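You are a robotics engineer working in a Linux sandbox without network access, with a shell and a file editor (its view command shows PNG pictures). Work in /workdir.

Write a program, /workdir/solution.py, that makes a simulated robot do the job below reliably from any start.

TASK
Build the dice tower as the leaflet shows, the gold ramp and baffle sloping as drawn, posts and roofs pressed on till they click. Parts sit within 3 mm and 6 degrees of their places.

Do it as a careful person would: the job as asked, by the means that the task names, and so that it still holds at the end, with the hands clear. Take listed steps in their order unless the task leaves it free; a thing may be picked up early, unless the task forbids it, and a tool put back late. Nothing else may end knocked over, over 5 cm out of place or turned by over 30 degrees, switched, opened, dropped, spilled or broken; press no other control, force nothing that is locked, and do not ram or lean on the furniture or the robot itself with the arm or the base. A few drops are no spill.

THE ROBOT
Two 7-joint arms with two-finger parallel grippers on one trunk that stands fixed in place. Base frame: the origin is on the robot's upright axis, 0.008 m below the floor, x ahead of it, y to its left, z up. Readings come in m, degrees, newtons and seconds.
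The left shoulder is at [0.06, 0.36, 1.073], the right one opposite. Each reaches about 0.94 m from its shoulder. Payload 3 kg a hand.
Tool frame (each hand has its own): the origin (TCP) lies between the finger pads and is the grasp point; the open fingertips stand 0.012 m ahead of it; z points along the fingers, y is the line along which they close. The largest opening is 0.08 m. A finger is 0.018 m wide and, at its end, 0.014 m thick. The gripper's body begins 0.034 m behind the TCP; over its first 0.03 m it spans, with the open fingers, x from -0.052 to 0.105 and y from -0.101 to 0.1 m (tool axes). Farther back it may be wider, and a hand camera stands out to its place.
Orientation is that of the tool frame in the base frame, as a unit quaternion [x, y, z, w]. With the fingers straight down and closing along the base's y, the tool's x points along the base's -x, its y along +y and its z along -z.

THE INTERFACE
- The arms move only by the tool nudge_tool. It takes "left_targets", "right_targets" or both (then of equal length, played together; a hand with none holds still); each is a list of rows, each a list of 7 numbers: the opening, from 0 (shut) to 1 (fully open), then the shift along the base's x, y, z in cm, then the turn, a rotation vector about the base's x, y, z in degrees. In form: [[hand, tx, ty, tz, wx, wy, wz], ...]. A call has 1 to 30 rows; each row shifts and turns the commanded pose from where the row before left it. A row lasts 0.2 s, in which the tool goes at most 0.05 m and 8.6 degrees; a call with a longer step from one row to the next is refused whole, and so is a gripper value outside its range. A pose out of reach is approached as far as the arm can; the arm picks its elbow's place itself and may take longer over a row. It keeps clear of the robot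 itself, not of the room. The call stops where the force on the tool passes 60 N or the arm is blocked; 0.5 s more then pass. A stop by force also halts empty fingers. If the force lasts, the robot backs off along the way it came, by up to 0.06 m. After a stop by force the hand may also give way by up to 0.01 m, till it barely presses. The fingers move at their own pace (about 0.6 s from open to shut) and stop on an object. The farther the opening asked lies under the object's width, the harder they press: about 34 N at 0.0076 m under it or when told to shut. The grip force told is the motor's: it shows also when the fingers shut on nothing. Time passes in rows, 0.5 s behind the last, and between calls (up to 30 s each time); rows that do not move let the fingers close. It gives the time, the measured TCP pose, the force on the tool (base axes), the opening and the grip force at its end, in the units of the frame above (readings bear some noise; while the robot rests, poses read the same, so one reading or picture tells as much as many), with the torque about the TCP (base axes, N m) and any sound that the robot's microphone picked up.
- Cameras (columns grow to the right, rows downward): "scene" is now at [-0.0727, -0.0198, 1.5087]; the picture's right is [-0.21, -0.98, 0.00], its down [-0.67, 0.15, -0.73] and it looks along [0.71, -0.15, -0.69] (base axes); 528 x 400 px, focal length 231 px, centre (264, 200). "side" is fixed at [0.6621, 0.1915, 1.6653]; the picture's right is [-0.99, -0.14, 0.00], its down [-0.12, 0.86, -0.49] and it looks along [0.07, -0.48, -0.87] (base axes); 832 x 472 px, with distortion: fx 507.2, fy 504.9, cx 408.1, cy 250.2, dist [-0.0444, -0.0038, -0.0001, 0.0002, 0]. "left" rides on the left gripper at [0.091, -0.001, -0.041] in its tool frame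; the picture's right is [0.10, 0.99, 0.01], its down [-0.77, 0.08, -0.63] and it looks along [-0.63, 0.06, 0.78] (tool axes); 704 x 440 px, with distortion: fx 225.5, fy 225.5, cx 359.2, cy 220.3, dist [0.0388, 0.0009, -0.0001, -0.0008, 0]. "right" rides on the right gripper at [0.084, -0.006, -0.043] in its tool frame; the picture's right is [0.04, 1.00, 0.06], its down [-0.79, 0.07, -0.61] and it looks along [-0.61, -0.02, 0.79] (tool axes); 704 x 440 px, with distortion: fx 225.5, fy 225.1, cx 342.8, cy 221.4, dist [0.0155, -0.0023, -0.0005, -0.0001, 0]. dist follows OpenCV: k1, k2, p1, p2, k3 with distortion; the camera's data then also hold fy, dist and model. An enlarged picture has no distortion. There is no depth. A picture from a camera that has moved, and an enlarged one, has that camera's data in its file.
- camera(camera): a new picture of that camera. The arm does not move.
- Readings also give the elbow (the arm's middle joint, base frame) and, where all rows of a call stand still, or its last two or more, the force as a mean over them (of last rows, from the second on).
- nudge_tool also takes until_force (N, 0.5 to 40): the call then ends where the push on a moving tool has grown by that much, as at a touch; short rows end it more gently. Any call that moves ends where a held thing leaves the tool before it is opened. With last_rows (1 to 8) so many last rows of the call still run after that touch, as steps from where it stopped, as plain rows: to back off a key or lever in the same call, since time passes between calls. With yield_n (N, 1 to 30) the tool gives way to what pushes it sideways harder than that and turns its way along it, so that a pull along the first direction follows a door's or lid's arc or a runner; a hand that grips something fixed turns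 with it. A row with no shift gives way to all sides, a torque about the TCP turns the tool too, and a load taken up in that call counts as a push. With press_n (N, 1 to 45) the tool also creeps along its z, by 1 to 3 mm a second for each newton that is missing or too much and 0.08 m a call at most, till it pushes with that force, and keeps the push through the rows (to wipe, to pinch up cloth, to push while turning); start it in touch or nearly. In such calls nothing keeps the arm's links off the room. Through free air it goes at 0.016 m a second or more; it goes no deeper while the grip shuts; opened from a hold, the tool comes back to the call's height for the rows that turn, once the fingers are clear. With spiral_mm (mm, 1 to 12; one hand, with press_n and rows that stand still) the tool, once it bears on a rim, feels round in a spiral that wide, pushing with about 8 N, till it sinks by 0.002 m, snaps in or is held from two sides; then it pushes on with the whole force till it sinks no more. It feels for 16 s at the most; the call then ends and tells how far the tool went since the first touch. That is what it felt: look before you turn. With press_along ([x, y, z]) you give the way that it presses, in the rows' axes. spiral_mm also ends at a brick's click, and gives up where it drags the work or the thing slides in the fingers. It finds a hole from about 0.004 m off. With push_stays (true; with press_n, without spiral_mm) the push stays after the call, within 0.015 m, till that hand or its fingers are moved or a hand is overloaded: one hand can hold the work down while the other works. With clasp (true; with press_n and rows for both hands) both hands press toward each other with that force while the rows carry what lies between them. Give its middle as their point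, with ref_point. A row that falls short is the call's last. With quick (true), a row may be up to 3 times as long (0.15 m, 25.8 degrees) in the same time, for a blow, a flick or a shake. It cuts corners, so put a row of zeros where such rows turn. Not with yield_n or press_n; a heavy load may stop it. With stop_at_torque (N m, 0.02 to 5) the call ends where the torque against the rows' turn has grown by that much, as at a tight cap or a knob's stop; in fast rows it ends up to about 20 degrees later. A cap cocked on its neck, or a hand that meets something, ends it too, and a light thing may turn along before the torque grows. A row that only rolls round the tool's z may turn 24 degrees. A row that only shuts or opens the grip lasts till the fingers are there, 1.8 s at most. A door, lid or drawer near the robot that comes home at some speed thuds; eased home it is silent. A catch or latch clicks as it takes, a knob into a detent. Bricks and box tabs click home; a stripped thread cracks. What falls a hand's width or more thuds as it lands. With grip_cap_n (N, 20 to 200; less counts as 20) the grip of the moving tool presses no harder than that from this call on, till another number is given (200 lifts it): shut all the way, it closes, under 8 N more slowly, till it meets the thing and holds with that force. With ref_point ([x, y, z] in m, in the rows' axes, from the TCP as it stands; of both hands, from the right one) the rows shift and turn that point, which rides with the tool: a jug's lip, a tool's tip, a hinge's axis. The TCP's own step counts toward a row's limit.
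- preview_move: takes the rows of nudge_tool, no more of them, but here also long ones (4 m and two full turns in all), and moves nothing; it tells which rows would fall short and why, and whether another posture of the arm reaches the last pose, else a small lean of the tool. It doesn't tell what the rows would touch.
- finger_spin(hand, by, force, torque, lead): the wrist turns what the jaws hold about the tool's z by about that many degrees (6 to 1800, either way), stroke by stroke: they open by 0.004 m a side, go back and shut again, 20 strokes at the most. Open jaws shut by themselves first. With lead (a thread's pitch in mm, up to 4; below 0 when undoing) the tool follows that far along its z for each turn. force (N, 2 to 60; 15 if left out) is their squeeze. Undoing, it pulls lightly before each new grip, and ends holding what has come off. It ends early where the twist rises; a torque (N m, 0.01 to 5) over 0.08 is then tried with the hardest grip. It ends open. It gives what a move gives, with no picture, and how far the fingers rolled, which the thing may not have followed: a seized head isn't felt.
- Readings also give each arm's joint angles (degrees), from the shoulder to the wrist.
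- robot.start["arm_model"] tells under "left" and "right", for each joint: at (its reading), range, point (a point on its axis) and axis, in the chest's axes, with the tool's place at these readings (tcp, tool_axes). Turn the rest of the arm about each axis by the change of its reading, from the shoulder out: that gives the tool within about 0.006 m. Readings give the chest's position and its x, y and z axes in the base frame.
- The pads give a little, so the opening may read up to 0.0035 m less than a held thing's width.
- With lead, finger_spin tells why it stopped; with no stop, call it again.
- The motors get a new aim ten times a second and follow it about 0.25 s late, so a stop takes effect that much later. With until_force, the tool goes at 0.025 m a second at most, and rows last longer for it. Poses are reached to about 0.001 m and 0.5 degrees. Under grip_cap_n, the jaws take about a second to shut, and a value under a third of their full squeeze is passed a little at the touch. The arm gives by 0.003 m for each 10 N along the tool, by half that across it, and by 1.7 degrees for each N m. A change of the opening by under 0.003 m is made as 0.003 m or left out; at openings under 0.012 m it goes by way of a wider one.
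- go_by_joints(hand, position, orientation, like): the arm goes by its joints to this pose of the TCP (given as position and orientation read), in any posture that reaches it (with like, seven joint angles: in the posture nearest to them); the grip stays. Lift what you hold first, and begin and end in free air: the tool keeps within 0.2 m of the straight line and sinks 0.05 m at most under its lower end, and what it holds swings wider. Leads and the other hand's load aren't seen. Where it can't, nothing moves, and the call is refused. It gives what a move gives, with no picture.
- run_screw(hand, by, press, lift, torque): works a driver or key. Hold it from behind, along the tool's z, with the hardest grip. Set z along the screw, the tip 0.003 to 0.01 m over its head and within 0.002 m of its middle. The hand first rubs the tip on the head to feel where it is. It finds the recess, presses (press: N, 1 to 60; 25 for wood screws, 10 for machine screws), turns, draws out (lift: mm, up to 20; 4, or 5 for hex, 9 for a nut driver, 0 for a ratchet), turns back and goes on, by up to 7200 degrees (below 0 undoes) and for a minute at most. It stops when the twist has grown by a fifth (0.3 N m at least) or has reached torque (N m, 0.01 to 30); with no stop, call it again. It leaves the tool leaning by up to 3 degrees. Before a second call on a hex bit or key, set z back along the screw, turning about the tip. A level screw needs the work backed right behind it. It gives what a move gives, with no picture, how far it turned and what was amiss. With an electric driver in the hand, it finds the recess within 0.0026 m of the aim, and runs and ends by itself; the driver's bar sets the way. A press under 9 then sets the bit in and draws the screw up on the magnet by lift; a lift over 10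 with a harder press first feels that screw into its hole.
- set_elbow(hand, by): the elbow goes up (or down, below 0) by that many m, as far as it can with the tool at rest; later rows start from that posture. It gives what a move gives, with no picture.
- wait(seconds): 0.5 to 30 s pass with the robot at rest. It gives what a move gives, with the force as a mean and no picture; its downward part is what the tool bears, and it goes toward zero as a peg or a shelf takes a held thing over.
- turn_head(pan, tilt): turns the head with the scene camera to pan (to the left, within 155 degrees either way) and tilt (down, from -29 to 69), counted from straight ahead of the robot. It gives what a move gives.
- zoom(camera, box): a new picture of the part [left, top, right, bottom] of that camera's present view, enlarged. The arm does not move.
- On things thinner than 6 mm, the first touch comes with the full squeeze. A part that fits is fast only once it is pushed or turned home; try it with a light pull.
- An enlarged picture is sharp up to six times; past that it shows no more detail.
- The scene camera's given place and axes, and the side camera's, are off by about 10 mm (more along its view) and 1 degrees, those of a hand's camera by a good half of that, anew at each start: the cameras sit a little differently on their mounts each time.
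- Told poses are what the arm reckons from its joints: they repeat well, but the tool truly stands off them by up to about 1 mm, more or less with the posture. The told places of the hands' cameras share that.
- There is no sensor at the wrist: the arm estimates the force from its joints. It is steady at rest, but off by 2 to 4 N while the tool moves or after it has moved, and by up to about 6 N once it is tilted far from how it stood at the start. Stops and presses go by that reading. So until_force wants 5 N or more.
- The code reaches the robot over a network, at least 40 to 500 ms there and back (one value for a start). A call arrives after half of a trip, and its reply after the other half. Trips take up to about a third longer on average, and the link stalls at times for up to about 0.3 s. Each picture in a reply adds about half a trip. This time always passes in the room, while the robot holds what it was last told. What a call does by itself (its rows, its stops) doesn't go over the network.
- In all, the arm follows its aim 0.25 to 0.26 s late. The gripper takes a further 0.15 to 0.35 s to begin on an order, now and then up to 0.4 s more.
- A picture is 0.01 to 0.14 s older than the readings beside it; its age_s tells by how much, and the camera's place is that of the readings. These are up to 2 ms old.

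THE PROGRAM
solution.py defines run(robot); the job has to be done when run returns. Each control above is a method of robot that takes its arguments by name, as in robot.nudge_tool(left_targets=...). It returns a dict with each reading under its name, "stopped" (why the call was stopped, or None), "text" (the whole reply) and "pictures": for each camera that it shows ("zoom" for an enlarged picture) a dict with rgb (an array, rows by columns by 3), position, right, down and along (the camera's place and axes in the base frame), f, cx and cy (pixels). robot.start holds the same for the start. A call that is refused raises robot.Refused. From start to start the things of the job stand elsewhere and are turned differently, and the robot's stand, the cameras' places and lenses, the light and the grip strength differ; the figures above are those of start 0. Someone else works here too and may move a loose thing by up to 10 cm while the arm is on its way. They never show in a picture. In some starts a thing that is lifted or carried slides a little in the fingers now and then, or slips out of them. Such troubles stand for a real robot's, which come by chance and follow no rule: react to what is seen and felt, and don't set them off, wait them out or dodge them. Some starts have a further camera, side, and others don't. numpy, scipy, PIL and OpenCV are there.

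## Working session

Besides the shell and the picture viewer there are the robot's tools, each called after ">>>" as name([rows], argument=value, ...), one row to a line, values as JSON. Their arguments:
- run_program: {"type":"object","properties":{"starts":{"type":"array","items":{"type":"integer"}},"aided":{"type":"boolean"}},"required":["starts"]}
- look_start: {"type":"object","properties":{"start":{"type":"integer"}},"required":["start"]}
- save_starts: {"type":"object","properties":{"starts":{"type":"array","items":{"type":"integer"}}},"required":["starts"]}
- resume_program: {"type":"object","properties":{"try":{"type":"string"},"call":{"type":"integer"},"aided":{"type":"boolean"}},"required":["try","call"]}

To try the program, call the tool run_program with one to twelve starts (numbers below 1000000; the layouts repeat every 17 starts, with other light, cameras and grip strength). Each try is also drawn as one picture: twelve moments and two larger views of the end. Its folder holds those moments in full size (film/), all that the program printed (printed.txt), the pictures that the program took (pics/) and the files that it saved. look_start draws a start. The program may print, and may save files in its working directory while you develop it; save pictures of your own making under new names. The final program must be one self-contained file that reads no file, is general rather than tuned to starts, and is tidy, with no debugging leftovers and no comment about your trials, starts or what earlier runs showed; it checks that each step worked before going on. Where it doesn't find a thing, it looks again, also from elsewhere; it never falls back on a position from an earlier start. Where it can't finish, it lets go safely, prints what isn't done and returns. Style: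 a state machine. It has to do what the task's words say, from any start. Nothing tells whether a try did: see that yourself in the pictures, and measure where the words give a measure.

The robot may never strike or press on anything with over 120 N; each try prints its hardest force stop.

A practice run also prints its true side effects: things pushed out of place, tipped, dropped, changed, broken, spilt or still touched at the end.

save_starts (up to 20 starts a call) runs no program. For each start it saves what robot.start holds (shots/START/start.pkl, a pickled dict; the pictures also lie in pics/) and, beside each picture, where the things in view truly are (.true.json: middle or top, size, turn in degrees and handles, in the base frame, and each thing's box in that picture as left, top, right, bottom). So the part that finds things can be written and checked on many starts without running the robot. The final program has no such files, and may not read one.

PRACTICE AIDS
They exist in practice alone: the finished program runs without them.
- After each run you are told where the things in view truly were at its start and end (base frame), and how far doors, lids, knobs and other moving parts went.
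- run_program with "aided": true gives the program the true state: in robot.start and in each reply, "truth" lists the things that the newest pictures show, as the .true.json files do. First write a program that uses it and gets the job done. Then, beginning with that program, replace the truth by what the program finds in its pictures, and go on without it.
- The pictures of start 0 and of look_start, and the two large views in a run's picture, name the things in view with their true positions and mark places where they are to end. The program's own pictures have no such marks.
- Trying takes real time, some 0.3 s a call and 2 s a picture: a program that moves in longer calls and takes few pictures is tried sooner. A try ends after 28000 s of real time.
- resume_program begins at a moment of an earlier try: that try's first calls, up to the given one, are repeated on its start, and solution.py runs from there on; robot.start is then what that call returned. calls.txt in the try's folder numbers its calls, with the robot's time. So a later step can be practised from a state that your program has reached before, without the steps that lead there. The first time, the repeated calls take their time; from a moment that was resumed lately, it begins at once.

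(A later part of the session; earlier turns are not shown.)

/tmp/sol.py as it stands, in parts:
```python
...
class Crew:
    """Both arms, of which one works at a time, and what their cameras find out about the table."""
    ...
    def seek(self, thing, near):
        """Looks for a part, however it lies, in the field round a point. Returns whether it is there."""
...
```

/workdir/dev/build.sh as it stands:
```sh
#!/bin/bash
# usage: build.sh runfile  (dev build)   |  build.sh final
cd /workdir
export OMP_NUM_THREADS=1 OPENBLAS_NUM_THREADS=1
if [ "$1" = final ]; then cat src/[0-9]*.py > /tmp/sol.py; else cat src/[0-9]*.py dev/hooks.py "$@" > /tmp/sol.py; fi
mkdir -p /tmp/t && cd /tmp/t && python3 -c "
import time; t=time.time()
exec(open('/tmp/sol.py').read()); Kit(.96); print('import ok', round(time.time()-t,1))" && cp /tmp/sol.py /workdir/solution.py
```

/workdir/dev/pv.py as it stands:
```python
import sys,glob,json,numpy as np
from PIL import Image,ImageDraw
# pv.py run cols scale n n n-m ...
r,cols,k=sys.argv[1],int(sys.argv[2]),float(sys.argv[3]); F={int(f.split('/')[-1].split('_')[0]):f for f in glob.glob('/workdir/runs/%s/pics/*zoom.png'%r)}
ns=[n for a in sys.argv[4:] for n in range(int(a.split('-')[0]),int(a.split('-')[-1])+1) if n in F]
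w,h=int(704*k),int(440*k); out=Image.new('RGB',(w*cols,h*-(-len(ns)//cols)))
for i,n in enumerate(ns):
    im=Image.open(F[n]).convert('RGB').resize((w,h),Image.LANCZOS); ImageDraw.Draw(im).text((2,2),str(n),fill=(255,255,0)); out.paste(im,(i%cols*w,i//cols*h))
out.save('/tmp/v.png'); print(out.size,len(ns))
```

View /tmp/v.png

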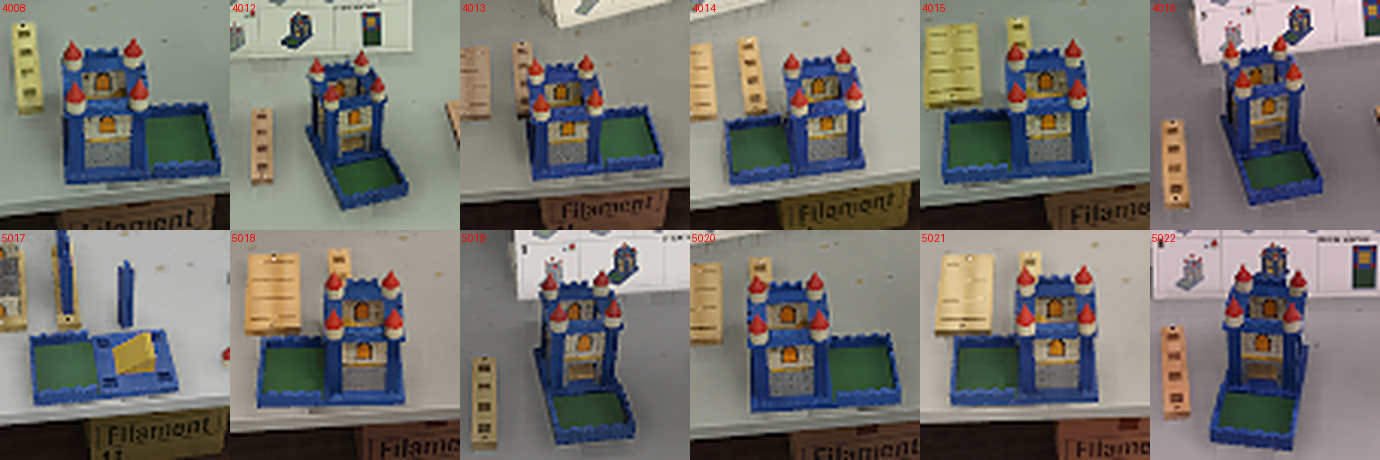

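View /workdir/runs/048_start5017/film.png

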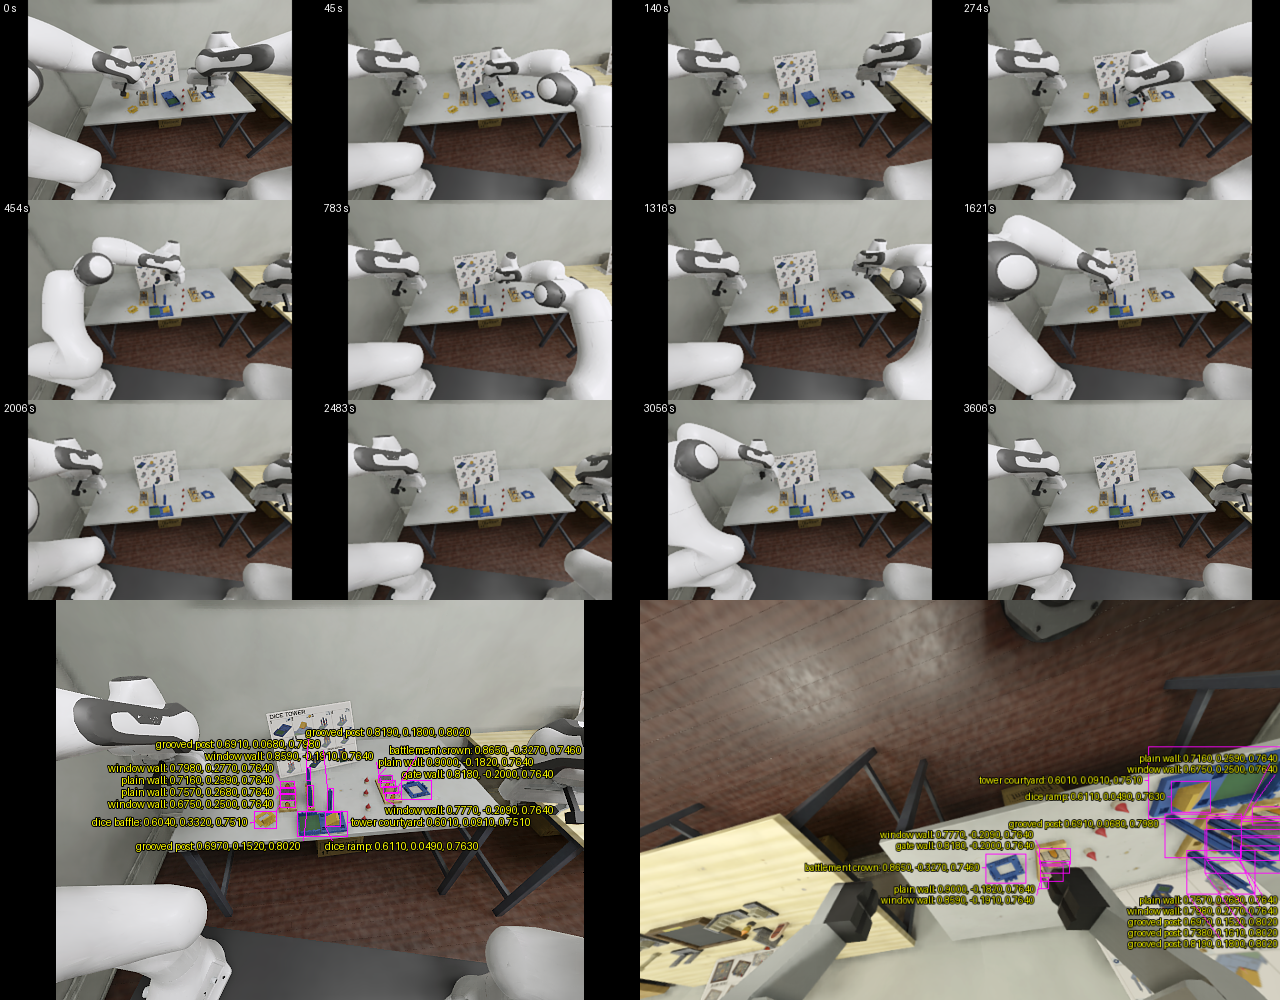

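```bash
cd /workdir && cat src/30_vision.py src/35_search.py; ls dev
```

```text
# ------------------------------------------------------------------ vision

SLANTS = 12
# For each colour: its hue, how far the hue may be off, and its least saturation.
COLOURS = {'red': (2, 16, 0.45), 'warm': (42, 28, 0.2), 'green': (135, 45, 0.2), 'blue': (222, 28, 0.25)}


class View:
    """An enlarged picture, with the camera's pose and the (shape, pose) pairs that ride before it."""

    def __init__(self, picture, pose, blockers=(), white=1.0):
        self.pose, self.blockers, self.white = pose, list(blockers), white
        self.focal = float(picture['f'])
        self.centre = np.array([picture['cx'], picture['cy']]) - 0.5
        self.image = cv2.GaussianBlur(np.asarray(picture['rgb'], np.float32), (0, 0), 0.9)
        self.size = np.array(self.image.shape[1::-1])
        dx = cv2.Sobel(self.image, cv2.CV_32F, 1, 0) / 8
        dy = cv2.Sobel(self.image, cv2.CV_32F, 0, 1) / 8
        steepness = np.sqrt((dx * dx + dy * dy).sum(2))
        unclipped = self.image.max(2) < 250
        self.faintest = max(1.5, 3.0 * float(np.median(steepness[unclipped]))) if unclipped.any() else 1.5
        self.gaps = self._gaps_to_edges(dx, dy)

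    def _gaps_to_edges(self, dx, dy):
        """For each slant, the distance in quarter pixels to the nearest edge of about that slant."""
        edges = cv2.Canny((dx * 64).astype(np.int16), (dy * 64).astype(np.int16),
                          50 * self.faintest, 100 * self.faintest, L2gradient=True) > 0
        across = 0.5 * np.arctan2(2 * (dx * dy).sum(2), (dx * dx - dy * dy).sum(2)) * SLANTS / np.pi
        gaps = []
        for slant in range(SLANTS):
            alike = edges & (abs(wrap(across - slant, SLANTS)) < 1)
            gap = cv2.distanceTransform((~alike).astype(np.uint8), cv2.DIST_L2, 3)
            gaps.append((np.minimum(gap, 63) * 4).astype(np.uint8))
        return np.array(gaps)

    @property
    def eye(self):
        return place_of(self.pose)

    def flatten(self, points):
        """Pixels of points that are given in the camera's frame."""
        return self.centre + self.focal * points[..., :2] / np.maximum(points[..., 2:], 1.0)

    def project(self, points):
        return self.flatten(carry(inverse(self.pose), points))

    def shows(self, pixels, margin=3):
        return ((pixels >= margin) & (pixels <= self.size - 1 - margin)).all(-1)

    def on_level(self, pixels, z):
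        """Where the rays through these pixels meet the level z."""
        flat = (np.asarray(pixels, float) - self.centre) / self.focal
        rays = np.concatenate([flat, np.ones_like(flat[..., :1])], -1) @ self.pose[:3, :3].T
        return self.eye + rays * (z - self.eye[2]) / np.minimum(rays[..., 2:], -1e-3)

    def sample(self, pixels, image=None):
        grid = np.asarray(pixels, np.float32).reshape(len(pixels), -1, 2)
        image = self.image if image is None else image
        values = cv2.remap(image, grid, None, cv2.INTER_LINEAR, borderMode=cv2.BORDER_REPLICATE)
        return values.reshape(np.shape(pixels)[:-1] + image.shape[2:])

    def coloured(self, colour):
        middle, width, least = COLOURS[colour]
        hue, saturation, value = cv2.split(cv2.cvtColor(self.image / np.float32(self.white), cv2.COLOR_RGB2HSV))
        mask = (abs(wrap(hue - middle)) < width) & (saturation > least) & (value > 20)
        return cv2.morphologyEx(mask.astype(np.uint8), cv2.MORPH_OPEN, np.ones((3, 3))) > 0

    def stencil(self, colour):
        """This view with nothing but the outlines of a colour in it."""
        cx, cy = self.centre + 0.5
        picture = {'f': self.focal, 'cx': cx, 'cy': cy, 'rgb': 100 * np.dstack([self.coloured(colour)] * 3)}
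        return View(picture, self.pose, self.blockers)

    def covered(self, pairs, grow=0):
        """The pixels that these (shape, pose) pairs cover, widened by so many."""
        mask = np.zeros(self.image.shape[:2], np.uint8)
        for shape, pose in pairs:
            for solid in shape.solids:
                seen = carry(inverse(self.pose) @ pose, solid)
                if seen[:, 2].min() > 10:
                    cv2.fillConvexPoly(mask, cv2.convexHull(self.flatten(seen).round().astype(np.int32)), 1)
        return cv2.dilate(mask, np.ones((2 * int(grow) + 1,) * 2)) > 0

    def per_mm(self, point):
        return self.focal / max(carry(inverse(self.pose), point)[2], 20.0)

    def closeness(self, to_camera, points, tangents, tolerance):
        """For a stack of poses, how well the edge points fall on edges, from 0 to 1."""
        pixels, normals = pixels_and_normals(self, to_camera, points, tangents)
        slant = np.round(np.arctan2(normals[..., 1], normals[..., 0]) * SLANTS / np.pi).astype(int) % SLANTS
        cell = np.clip(pixels.round().astype(int), 0, self.size - 1)
        gap = self.gaps[slant, cell[..., 1], cell[..., 0]] / 4
        return (np.maximum(1 - gap / tolerance, 0) * self.shows(pixels)).mean(-1)

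    def without(self, pairs):
        """This view with no edges where these (shape, pose) pairs account for them."""
        known = np.zeros(self.image.shape[:2], np.uint8)
        points, tangents = edges_of(pairs, self, most=50000)
        strokes = self.project(points[:, None] + tangents[:, None] * [[-0.8], [0.8]])
        cv2.polylines(known, strokes.round().astype(np.int32), False, 255, 3)
        twin = copy.copy(self)
        twin.gaps = np.maximum(self.gaps, known)
        return twin

    def nearness(self):
        """For each pixel, how well it falls on an edge of whatever slant."""
        return np.maximum(1 - self.gaps.min(0) / 8, 0)

    def lookup(self, layer, points):
        """What a layer of pixels holds where these points appear; zero outside the picture."""
        pixels = self.project(points)
        cell = np.clip(pixels.round().astype(int), 0, self.size - 1)
        return layer[cell[:, 1], cell[:, 0]] * self.shows(pixels)

    def edges_near(self, pixels, normals, reach):
        """The offset along each normal to the likeliest edge, and whether there is one."""
        steps = np.arange(-np.ceil(reach) - 2, np.ceil(reach) + 2.5)
        line = pixels[:, None] + steps[:, None] * normals[:, None]
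        aside = normals[:, None, ::-1] * [-1.5, 1.5]
        profile = (self.sample(line - aside) + self.sample(line) + self.sample(line + aside)) / 3
        slope = length(profile[:, 2:] - profile[:, :-2]) / 2
        before, peak, after = slope[:, :-2], slope[:, 1:-1], slope[:, 2:]
        offsets = steps[2:-2] + 0.5 * (before - after) / np.minimum(before - 2 * peak + after, -1e-6)
        likely = (peak >= before) & (peak > after) & (peak > self.faintest) & (abs(offsets) <= reach)
        merit = np.where(likely, peak / (peak + 4 * self.faintest) * np.exp(-(offsets / reach) ** 2), 0)
        rows, best = np.arange(len(pixels)), merit.argmax(1)
        found = merit[rows, best] > 0
        return np.where(found, offsets[rows, best], 0), found


def visible_edges(shape, pose, view, others=()):
    """The indices of the edge points that the view shows, with other (shape, pose) pairs about."""
    eye = carry(inverse(pose), view.eye)
    sight = unit(eye - shape.points)
    a, b = (sight * shape.face_a).sum(1), (sight * shape.face_b).sum(1)
    facing = np.where(shape.smooth, a * b < 0, np.maximum(a, b) > 0.05) | shape.drawn
    chosen = np.flatnonzero(facing & view.shows(view.project(carry(pose, shape.points))))
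    chosen = chosen[~shape.hides(shape.points[chosen], eye, -0.1)]
    for other, other_pose in [*others, *view.blockers]:
        back = inverse(other_pose)
        chosen = chosen[~other.hides(carry(back @ pose, shape.points[chosen]), carry(back, view.eye), 0.4)]
    return chosen


def edges_of(pairs, view, others=(), most=700):
    """Points and tangents of the visible edges of several (shape, pose) pairs, in the base frame."""
    points, tangents = [], []
    for k, (shape, pose) in enumerate(pairs):
        chosen = visible_edges(shape, pose, view, [*pairs[:k], *pairs[k + 1:], *others])
        points.append(carry(pose, shape.points[chosen]))
        tangents.append(shape.tangents[chosen] @ pose[:3, :3].T)
    points, tangents = np.vstack(points), np.vstack(tangents)
    some = np.linspace(0, len(points) - 1, min(len(points), most)).astype(int)
    return points[some], tangents[some]


def pixels_and_normals(view, to_camera, points, tangents):
    """Where edge points appear, and the edges' normals there; to_camera may be a stack of poses."""
    pixels = view.flatten(carry(to_camera, points))
    along = unit(view.flatten(carry(to_camera, points + 0.2 * tangents)) - pixels)
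    return pixels, along[..., ::-1] * [-1, 1]


def adjust(sightings, spread, reaches):
    """Least squares on edges. A sighting is (view, points, tangents, to_camera(values)).

    The values start at zero and are held to it by their spread. Returns them,
    and for each sighting which of its points lie on an edge in the end.
    """
    spread = np.asarray(spread, float)
    free = np.flatnonzero(spread > 0)
    values = np.zeros(len(spread))
    for reach in reaches:
        slopes, errors, weights, matched = [], [], [], []
        for view, points, tangents, to_camera in sightings:
            now = to_camera(values)
            pixels, normals = pixels_and_normals(view, now, points, tangents)
            per_mm = view.focal / max(carry(now, points)[:, 2].mean(), 20.0)
            span = max(2.0, reach * per_mm)
            offsets, found = view.edges_near(pixels, normals, span)
            moved = [view.flatten(carry(to_camera(values + 0.01 * np.eye(len(values))[k]), points)) for k in free]
            slopes.append(np.array([((m - pixels) * normals).sum(1) * 100 for m in moved]).T / span)
            errors.append(offsets / span)
            weights.append(found)
            matched.append(found & (abs(offsets) < max(1.2, 0.3 * per_mm)))
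        slopes, errors, found = np.vstack(slopes), np.concatenate(errors), np.concatenate(weights)
        step = np.zeros(len(free))
        for width in (0.8, 0.5, 0.35, 0.3):
            weight = 4.0 * found / (1 + ((errors - slopes @ step) / width) ** 2) ** 2
            step = np.linalg.solve((slopes.T * weight) @ slopes + np.diag(spread[free] ** -2.0),
                                   (slopes.T * weight) @ errors - values[free] / spread[free] ** 2)
        values[free] += step
    return values, matched


def all_moved(change, pairs):
    return [(shape, change @ pose) for shape, pose in pairs]


def refit(pairs, views, others, frame, spread, reaches=(2.0, 1.4, 1.0, 0.6, 0.4)):
    """Fits a rigid group by small shifts and turns in a frame.

    Returns the change of its poses and the share of its edges that was found.
    """
    def change(values):
        return frame @ moved(values) @ inverse(frame)

    sightings = [(view, *edges_of(pairs, view, others), lambda values, view=view: inverse(view.pose) @ change(values))
                 for view in views]
    sightings = [sighting for sighting in sightings if len(sighting[1]) >= 12]
    if not sightings:
        return np.eye(4), 0.0
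    values, matched = adjust(sightings, spread, reaches)
    return change(values), float(np.concatenate(matched).mean())


def presence(pair, views, others):
    """The share of a thing's visible edges that the views show, give or take a little play."""
    return refit([pair], views, others, pair[1], (0.4, 0.4, 0.4, 0.6, 0.6, 0.3), (1.5, 1.0, 0.7))[1]


def least_presence(pairs, views, others):
    return min(presence(pair, views, [*pairs[:k], *pairs[k + 1:], *others]) for k, pair in enumerate(pairs))


def sweep(pairs, views, others, pivot, twists, shifts, tolerance, keep):
    """Tries a group at each twist about the pivot with each shift; returns the best distinct changes."""
    found, drawn_at = [], None
    for twist in twists:
        turned = about(pivot, twist)
        if drawn_at is None or length(turn_between(drawn_at, turned)) > 17:
            drawn_at = turned
            seen = [(view, *edges_of(all_moved(turned, pairs), view, others, 120)) for view in views]
        stack = np.repeat([turned], len(shifts), 0)
        stack[:, :3, 3] += shifts
        scores = np.zeros(len(shifts))
        for view, points, tangents in seen:
            if len(points) >= 12:
                scores += view.closeness(inverse(view.pose) @ stack @ inverse(drawn_at), points, tangents,
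                                         max(2.0, tolerance * view.per_mm(pivot)))
        found += [(scores[k], stack[k]) for k in np.argsort(-scores)[:12]]
    return distinct(found, pivot, 2 * tolerance, keep)


def distinct(scored, pivot, apart, keep):
    """The best of some (score, pose) pairs that carry the points round a pivot to places so far apart."""
    best = []
    probe = pivot + 25 * np.vstack([np.eye(3), -np.eye(3)])
    for _, pose in sorted(scored, key=lambda entry: -entry[0]):
        if all(length(carry(pose, probe) - carry(other, probe)).max() > apart for other in best):
            best.append(pose)
        if len(best) == keep:
            break
    return best


def fits(pairs, views, others, frame, spread, guesses, reaches=(3.0, 2.0, 1.4, 1.0, 0.6, 0.4)):
    """Refits a group from each guessed change; returns the changes with their shares of edges, the best first."""
    results = []
    for guess in guesses:
        change, share = refit(all_moved(guess, pairs), views, others, guess @ frame, spread, reaches)
        results.append((change @ guess, share))
    return sorted(results, key=lambda result: -result[1])


# ------------------------------------------------- searching in three dimensions

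CELL = 3.0
HIGHEST_REST = 60.0


def even_directions(count):
    """Unit vectors spread evenly over the sphere, the upper half first."""
    z = 1 - (2 * np.arange(count) + 1) / count
    angles = np.arange(count) * np.pi * (3 - np.sqrt(5))
    return np.c_[np.sqrt(1 - z * z) * np.cos(angles), np.sqrt(1 - z * z) * np.sin(angles), z]


COURSES = even_directions(200)[:100]


def attitudes(kind, play=7.0):
    """Turns that cover every way in which a kind can lie, so close that its corners move by about play."""
    spins = int(np.ceil(2 * np.pi * length(kind.shape.corners[:, :2]).max() / play / len(kind.turns)))
    for up in even_directions(int(4 * np.pi * (kind.shape.radius / play) ** 2)):
        x = unit(np.cross(up, [0, 0, 1]))
        for spin in range(spins):
            yield frame_of(np.zeros(3), x, np.cross(up, x)) @ turn(z=360 * spin / spins / len(kind.turns))


def edges_in_space(views, floor, others):
    """The points over a floor, off the other things, at which most views see an edge, and how well for each course."""
    def agreement(scores):
        return np.sort(scores, axis=0)[-max(3, round(0.65 * len(views))):].mean(0)

    views = [view.without(others) for view in views]
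    layers = (floor + [0, 0, height] for height in np.arange(2, 140, CELL / 2))
    points = np.vstack([layer[agreement([view.lookup(view.nearness, layer) for view in views]) > 0.6]
                        for layer in layers])
    for shape, pose in others:
        near = np.flatnonzero(length(points - carry(pose, shape.middle)) < shape.radius + 2)
        points = np.delete(points, near[shape.distance(carry(inverse(pose), points[near])) < 1.8], axis=0)
    scores = np.vstack([
        agreement([view.closeness(inverse(view.pose), some[:, None, None], COURSES[:, None], 2) for view in views])
        for some in np.array_split(points, 1 + len(points) // 2000)])
    sure = scores.max(1, initial=0) > 0.55
    return points[sure], scores[sure]


def votes(kind, points, scores, level):
    """For each attitude of a kind, the most of its upper edges that fall on edges in space, and in which pose."""
    shape = kind.shape
    origin = np.r_[points[:, :2].min(0) - shape.radius, level] - 3 * CELL
    cells = ((points - origin) / CELL).round().astype(int)
    size = np.r_[(cells.max(0) + cells.min(0))[:2] + 1, int((HIGHEST_REST + 2 * shape.radius) / CELL) + 50]
    strides = np.array([1, size[0], size[0] * size[1]])
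    volume = np.zeros((len(COURSES), size.prod()), np.uint8)
    point, course = np.nonzero(scores > 0.5)
    for step in grid(*[span(1, 1)] * 3).astype(int):
        nearness = np.clip(1.5 - length(origin + CELL * (cells + step) - points) / 4, 0, 1)
        merit = nearness[point] * np.minimum(14 * (scores[point, course] - 0.4), 5)
        np.maximum.at(volume, (course, (cells[point] + step) @ strides), merit.round().astype(np.uint8))
    for attitude in attitudes(kind):
        upper = np.flatnonzero((np.maximum(shape.face_a @ attitude[2, :3], shape.face_b @ attitude[2, :3]) > -0.15)
                               & ~shape.hollow & ~shape.smooth & ~shape.drawn)
        some = upper[np.linspace(0, len(upper) - 1, 50).astype(int)]
        offsets = (carry(attitude, shape.points[some] - shape.middle) / CELL).round().astype(int) @ strides
        first = round(3 - carry(attitude, shape.corners - shape.middle)[:, 2].min() / CELL) * strides[2]
        tally = np.zeros(int(HIGHEST_REST / CELL) * strides[2], np.uint8)
        for course, offset in zip(abs(carry(attitude, shape.tangents[some]) @ COURSES.T).argmax(1), first + offsets):
            tally += volume[course, offset:offset + len(tally)]
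        middle = origin + CELL * np.array(np.unravel_index(first + tally.argmax(), size, order='F'))
        yield int(tally.max()), shift(*middle) @ attitude @ shift(*-shape.middle)


def coloured_spot(views, colour, floor, others):
    """The point over a floor that the most views see in a colour, where no other thing accounts for that."""
    points = np.vstack([floor + [0, 0, height] for height in np.arange(CELL, 140, CELL)])
    tally = np.zeros(len(points))
    for view in views:
        mask = view.coloured(colour) & ~view.covered(others, 3)
        share = cv2.GaussianBlur(mask.astype(np.float32), (0, 0), 4 * view.per_mm(floor.mean(0)))
        tally += view.lookup(share, points)
    return points[tally.argmax()]


def cube(reach, step):
    return grid(*[span(reach, step)] * 3)


FINE_SEARCH = [turn(*twist) for twist in cube(6, 3)], cube(3, 1), (1.4, 1, 0.7, 0.5)


def polish(kind, poses, views, others, twists, shifts, reaches):
    """Yields the shares of edges and the poses of fits from near each of these poses."""
    for pose in poses:
        pairs, middle = [(kind.shape, pose)], carry(pose, kind.shape.middle)
        guesses = sweep(pairs, views, others, middle, twists, shifts, 1.2, 3)
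        for change, share in fits(pairs, views, others, shift(*middle), (4, 4, 4, 6, 6, 6), guesses, reaches):
            yield share, change @ pose


def has_room(shape, pose, others, level):
    """Whether a shape can be in this pose without sinking into the table or into another."""
    core = carry(pose, (shape.points[::4] + shape.middle) / 2)
    return (carry(pose, shape.corners)[:, 2].min() > level - 9
            and all((other.distance(carry(inverse(at), core)) < 0.3).mean() < 0.25 for other, at in others))


def settled(shape, pose, level):
    """The pose laid flat on the table if it nearly is so, else kept from sinking into it."""
    axis = pose[:3, abs(pose[2, :3]).argmax()]
    tip = np.degrees(np.cross(axis * np.sign(axis[2]), UP))
    flat = about(carry(pose, shape.middle), turn(*tip)) @ pose
    gap, flat_gap = (carry(each, shape.corners)[:, 2].min() - level for each in (pose, flat))
    if length(tip) < 250 / shape.radius and flat_gap < 3.5:
        return shift(z=-flat_gap) @ flat
    return shift(z=max(-gap, 0)) @ pose
ba.pkl
ba.py
build.sh
cases.pkl
court.pkl
court2.pkl
court3.pkl
cshow.py
ends.py
exp10.py
exp_reach.py
fix_tables.py
hooks.py
lg.sh
lib0.py
lib1.py
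lib2.py
m2.py
m3.py
m4.py
m5.py
m6.py
m_court.py
maps.py
meas.py
miss.py
off.py
pv.py
resume.sh
run_drop.py
run_job.py
run_slips.py
run_survey.py
s1.py
show.py
stat.py
sub.py
t_edge.py
t_edge2.py
t_edge3.py
t_edge4.py
t_edge5.py
t_hand.py
t_hough.py
t_rescue.py
t_seated.py
t_seek.py
t_site.py
tables
tools.py
tr.py
x_flat.py
x_slide.py
```

```bash
cd /workdir && awk '$1>=95 && $1<=215 {printf "%s:%s%s ", $1, $2, substr($4,1,1)}' runs/048_start5017/calls.txt; echo; python3 dev/pv.py 048_start5017 6 0.33 110-215; cat dev/off.py; cat dev/t_seek.py; cat runs/048_start5017/pics/$(ls runs/048_start5017/pics | grep json | sed -n 60p)
```

```text
95:311.5z 96:314.5n 97:314.7z 98:316.1n 99:318.6n 100:319.5n 101:321.2n 102:322.5n 103:329.2n 104:335.9n 105:338.2n 106:340.4n 107:342.4n 108:343.6n 109:346.8n 110:346.9z 111:352.3n 112:353.5g 113:357.4n 114:357.6z 115:360.7n 116:360.9z 117:362.5n 118:365.0n 119:365.9n 120:366.7n 121:367.6n 122:368.5n 123:370.7n 124:372.6n 125:378.3n 126:378.5z 127:379.5z 128:383.9n 129:384.1z 130:384.5z 131:386.9n 132:387.8n 133:388.7n 134:389.6n 135:390.5n 136:392.5n 137:394.2n 138:395.5n 139:398.4n 140:398.6z 141:399.1z 142:405.7n 143:405.9z 144:407.4n 145:407.6z 146:409.2n 147:412.5n 148:414.0n 149:415.7n 150:419.6n 151:420.9n 152:422.6n 153:423.8n 154:424.8n 155:428.4n 156:428.6z 157:430.7z 158:435.5n 159:435.7z 160:439.2n 161:439.4z 162:442.9n 163:443.1z 164:446.8n 165:446.9z 166:450.6n 167:450.8z 168:454.3n 169:454.4z 170:486.8n 171:490.4n 172:490.6z 173:494.1n 174:494.3z 175:498.0n 176:498.2z 177:501.9n 178:502.1z 179:505.7n 180:505.9z 181:509.5n 182:509.6z 183:535.9n 184:538.0n 185:538.2z 186:541.7n 187:541.9z 188:546.0n 189:546.1z 190:549.6n 191:549.8z 192:553.3n 193:553.5z 194:570.0n 195:574.0n 196:574.2z 197:577.7n 198:577.9z 199:581.6n 200:581.8z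 201:585.5n 202:585.7z 203:589.4n 204:589.6z 205:593.1n 206:593.2z 207:612.1n 208:615.6n 209:615.7z 210:619.2n 211:619.4z 212:623.1n 213:623.3z 214:627.0n 215:627.1z 
(1392, 725) 30
import os
os.environ.setdefault('OMP_NUM_THREADS','1'); os.environ.setdefault('OPENBLAS_NUM_THREADS','1')
import sys,glob,pickle,time,json
sys.path.insert(0,'/workdir/dev')
import numpy as np, cv2
from tools import load_pic, tile
from PIL import Image
np.set_printoptions(suppress=True, precision=2, linewidth=200)
for _f in sorted(glob.glob('/workdir/src/*.py')): exec(compile(open(_f).read(),_f,'exec'),globals())
def rundir(r): return r if r.startswith('/') else '/workdir/runs/'+r
def metas(r): return {m['n']:m for m in pickle.load(open(rundir(r)+'/views.pkl','rb'))}
def picfile(r,n): return glob.glob(rundir(r)+'/pics/%03d_*.png'%n)[0]
def view_of(r,n,M=None):
    m=(M or metas(r))[n]; p=dict(m,rgb=np.ascontiguousarray(cv2.imdecode(np.frombuffer(m['jpg'],np.uint8),1)[...,::-1]))
    v=View(p,m['pose'],fingers_at(m['tool'],m['width']),m['white']); v.n=n; v.meta=m; v.rgb=p['rgb']; return v
def table_of(r,name='table.pkl'):
    d=pickle.load(open(rundir(r)+'/'+name,'rb')); return table_from(d)
_kits={}
def table_from(d):
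    if d['scale'] not in _kits: _kits[d['scale']]=Kit(d['scale'])
    kit=_kits[d['scale']]; kinds={k.name:k for k in vars(kit).values() if isinstance(k,Kind)}; seats=sum(kit.steps,[])
    t=Table(kit,d['things'][0][1]); t.level=d['level']; t.front=d['front']
    t.things+= [Thing(kinds[n],p,None if s is None else seats[s]) for n,p,s,rk in d['things'][1:]]
    for x,(n,p,s,rk) in zip(t.things,d['things']):
        if rk and rk is not True: x.rack=t.things[rk]
    t.saved=d
    return t
def draw(v,pairs=(),others=(),col=(255,0,0),im=None):
    im=(v.rgb.copy() if im is None else im)
    if pairs:
        P,_=edges_of(pairs,v,others,most=5000)
        for u in v.project(P):
            cv2.circle(im,(int(round(u[0]*8)),int(round(u[1]*8))),4,col,-1,cv2.LINE_AA,3)
    cv2.putText(im,str(v.n),(3,14),0,.5,(255,255,0),1)
    return im
class _R: start=pickle.load(open('/workdir/shots/0/start.pkl','rb'))
def fake_arms(): return [Arm(_R,'right'),Arm(_R,'left')]
def layout(n): return table_from(pickle.load(open('/workdir/dev/tables/%d.pkl'%n,'rb')))
def say(m):
    if not m.arm: return '%s:%s'%(m.thing.kind.name[:2],'BLOCKED' if m.cost>=BLOCKED else 'relay%.0f'%m.cost)
    lean=np.degrees(np.arcsin(-m.grip.pose[2,0]))
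    return '%s:%s%s%+d/%.0f'%(m.thing.kind.name[:2],m.arm.side[0].upper(),'e' if m.grip.width>55 else '',round(lean),m.cost)
def topmap(t,extra=(),k=0.7,label=''):
    im=np.full((int(560*k),int(1400*k),3),235,np.uint8)
    f=lambda P:np.c_[(520-P[:,1])*k,(1020-P[:,0])*k].round().astype(np.int32)
    col={'red':(200,30,30),'blue':(40,70,180),'green':(60,150,160),'warm':(220,180,80)}
    for x in t.things:
        for s in x.kind.shape.solids:
            c=(90,90,90) if 'wall' in x.kind.name and 'rack' not in x.kind.name else col[x.kind.colour]
            h=cv2.convexHull(f(carry(x.pose,s))); cv2.fillConvexPoly(im,h,c); cv2.polylines(im,[h],True,(0,0,0),1)
        if x.kind.name=='ramp': cv2.line(im,*map(tuple,f(carry(x.pose,[(17,-25,0),(17,25,0)])).tolist()),(0,0,0),2)
    for p,c in extra: cv2.polylines(im,[f(carry(p,rectangle(-146,56,-56,56)*t.kit.scale)),f(carry(p,rectangle(-56,56,-56,56)*t.kit.scale))],True,c,1)
    if t.front is not None: cv2.polylines(im,[f(carry(t.front,[(0,-900,0),(0,900,0)]))],False,(0,0,0),1)
    for y in (360,-360):
        for r in (740,790,870): cv2.polylines(im,[f(ring(r,0,60,y,200))],True,(170,170,170),1)
    cv2.putText(im,label,(5,20),0,.7,(0,0,0),2)
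    return im
def shown(r,ns,cols=3,out='/tmp/v.png',overlay=True,k=1.0):
    M=metas(r); ims=[]
    for n in ns:
        v=view_of(r,n,M); t=table_from(M[n]['table']) if 'table' in M[n] and overlay else None
        im=draw(v,pairs_of(t.things) if t else ())
        ims.append(cv2.resize(im,None,fx=k,fy=k,interpolation=cv2.INTER_AREA))
    tile(ims,cols,out)
exec(open('/workdir/dev/off.py').read())
C=pickle.load(open('/workdir/dev/cases.pkl','rb'))
args=sys.argv[1:]; neg=args[0]=='neg'
if neg: args=args[1:]
ks=[k for k in range(len(C)) if k%2==int(args[1])] if args[0]=='half' else list(map(int,args))
_lk=Crew._likeliest
for k in ks:
    c=C[k]; M=metas(c['run']); ns=[n for n in M if c['views'][0]<n<=c['views'][1]]
    t=table_from(M[ns[0]]['table']); x=t.things[c['index']]; was=table_from(c['table']).things[c['index']]
    if neg:
        if not c['ok']: continue
        t.things.append(was)
    f=[M[n]['f'] for n in ns]; cut=next((i for i in range(3,len(ns)) if f[i]>1.25*max(f[:i]) or i==6),len(ns))
    far=[view_of(c['run'],n,M) for n in ns[:cut]]; close=[view_of(c['run'],n,M) for n in ns[cut:]]
    crew=Crew.__new__(Crew); crew.table=t; notes=[]
    def vr(corners,margin,slants):
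        if margin and close and all(v.shows(v.project(corners)).all() for v in close): notes.append('C'); return close
        if margin: notes.append('F')
        return far
    def lk(s,thing,*a):
        r=_lk(s,thing,*a); notes.append('%.2f'%r[0][0] if r else '-'); return r
    Crew._likeliest=lk; crew.views_round=vr; t0=time.time()
    ok=crew.seek(x,x.middle)
    print(k,c['name'][:2],int(c['ok']),int(ok),*notes[1:],'d%.0f t%.0f/%.0f h%.0f'%(length(x.middle-was.middle),tilt_of(x.pose),tilt_of(was.pose),x.middle[2]-t.level) if ok else '','%.0fs'%(time.time()-t0),flush=True)
    if ok and not neg: pickle.dump(x.pose,open('/tmp/seek%d.pkl'%k,'wb'))
{"position": [0.5698, 0.288, 0.9987], "right": [0.1008, 0.9949, -0.0037], "down": [0.8389, -0.083, 0.5378], "along": [0.5347, -0.0573, -0.8431], "f": 687.0, "cx": 390.9, "cy": 215.4, "age_s": 0.013}
```

View /tmp/v.png

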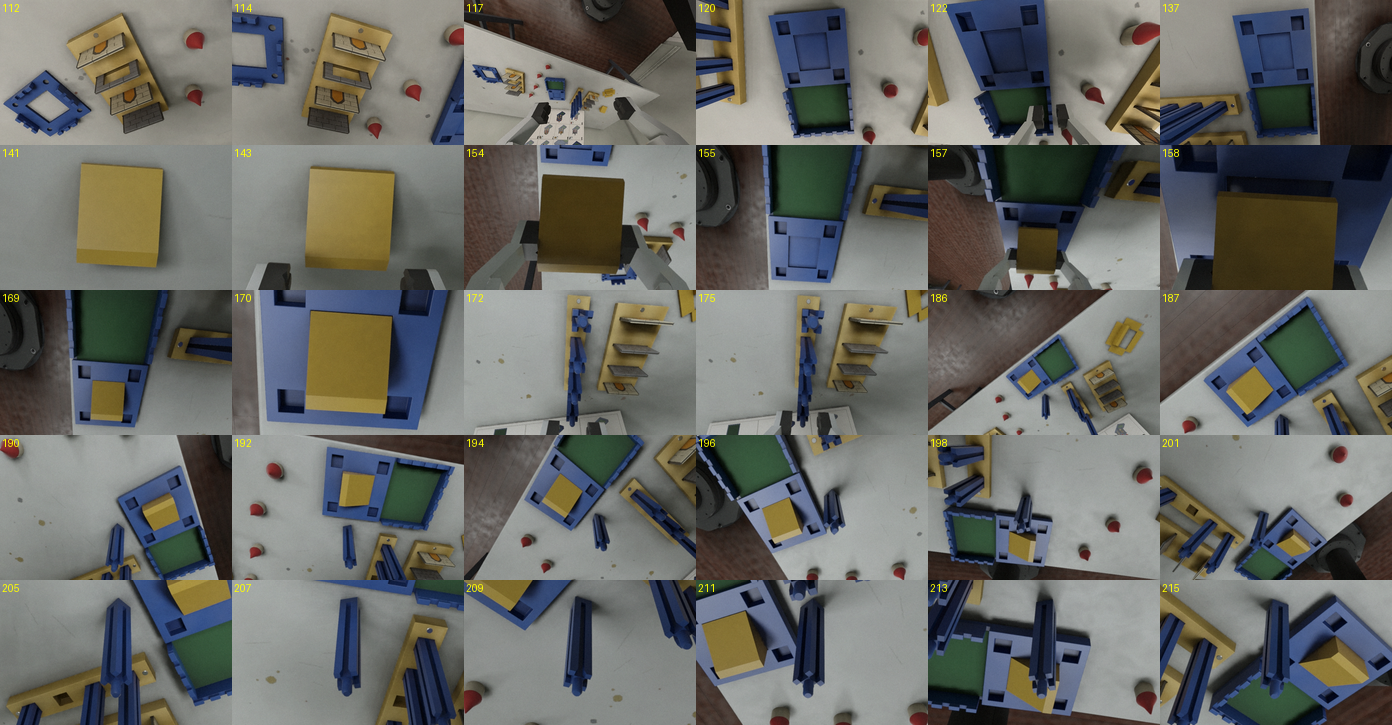

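```bash
cd /workdir && cat > /tmp/parts.py <<'EOF'
PARTS = 2; CAP = 1500
def _comb(self, part):
    if not self.seek(part, part.middle): raise RuntimeError('stop')
Crew.comb = _comb
EOF
dev/build.sh dev/run_job.py /tmp/parts.py; python3 dev/pv.py 048_start5017 3 0.66 205-215
```

```text
import ok 4.3
(1392, 580) 6
```

View /tmp/v.png

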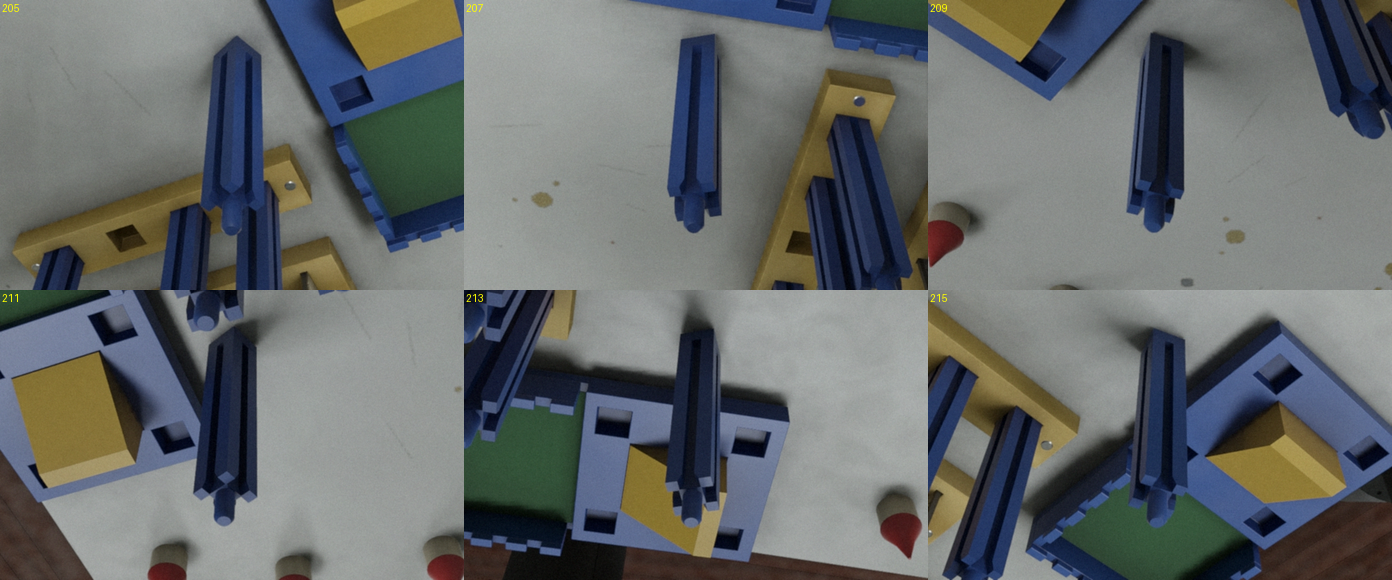

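>>> run_program(starts=[5017], aided=true)

```text
start 5017: the program ran to its end; ended at 452 s after 164 calls; force stops 0; side effects: none; picture: runs/049_start5017/film.png
truly, at the start (base frame, m): tower courtyard middle [0.769, 0.025, 0.751], turned -61.0 degrees; dice ramp middle [0.756, 0.439, 0.752], turned -83.0 degrees; gate wall middle [0.818, -0.2, 0.764], turned -77.0 degrees; window wall middle [0.777, -0.209, 0.764], turned -77.0 degrees; plain wall middle [0.9, -0.182, 0.764], turned 103.0 degrees; window wall middle [0.675, 0.25, 0.764], turned -77.0 degrees; plain wall middle [0.757, 0.268, 0.764], turned -77.0 degrees; window wall middle [0.859, -0.191, 0.764], turned -77.0 degrees; plain wall middle [0.716, 0.259, 0.764], turned 103.0 degrees; window wall middle [0.798, 0.277, 0.764], turned -77.0 degrees; dice baffle middle [0.604, 0.332, 0.751], turned -40.0 degrees; battlement crown middle [0.865, -0.327, 0.746], turned -67.0 degrees; grooved post middle [0.697, 0.152, 0.802], turned -77.0 degrees; grooved post middle [0.738, 0.161, 0.802], turned -77.0 degrees; grooved post middle [0.778, 0.171, 0.802], turned -77.0 degrees; grooved post middle [0.819, 0.18, 0.802], turned -77.0 degrees
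truly, at the end (base frame, m): tower courtyard middle [0.603, 0.081, 0.751], turned -167.0 degrees; dice ramp middle [0.613, 0.04, 0.763], turned -167.0 degrees; gate wall middle [0.818, -0.2, 0.764], turned -77.0 degrees; window wall middle [0.777, -0.209, 0.764], turned -77.0 degrees; plain wall middle [0.9, -0.182, 0.764], turned 103.0 degrees; window wall middle [0.675, 0.25, 0.764], turned -77.0 degrees; plain wall middle [0.757, 0.268, 0.764], turned -77.0 degrees; window wall middle [0.859, -0.191, 0.764], turned -77.0 degrees; plain wall middle [0.716, 0.259, 0.764], turned 103.0 degrees; window wall middle [0.798, 0.277, 0.764], turned -77.0 degrees; dice baffle middle [0.604, 0.332, 0.751], turned -40.0 degrees; battlement crown middle [0.865, -0.327, 0.746], turned -67.0 degrees; grooved post middle [0.697, 0.152, 0.802], turned -77.0 degrees; grooved post middle [0.738, 0.161, 0.802], turned -77.0 degrees; grooved post middle [0.657, 0.013, 0.804], turned -167.0 degrees; grooved post middle [0.819, 0.18, 0.802], turned -77.0 degrees
troubles 0 parts 2 calls 164 secs 738
```

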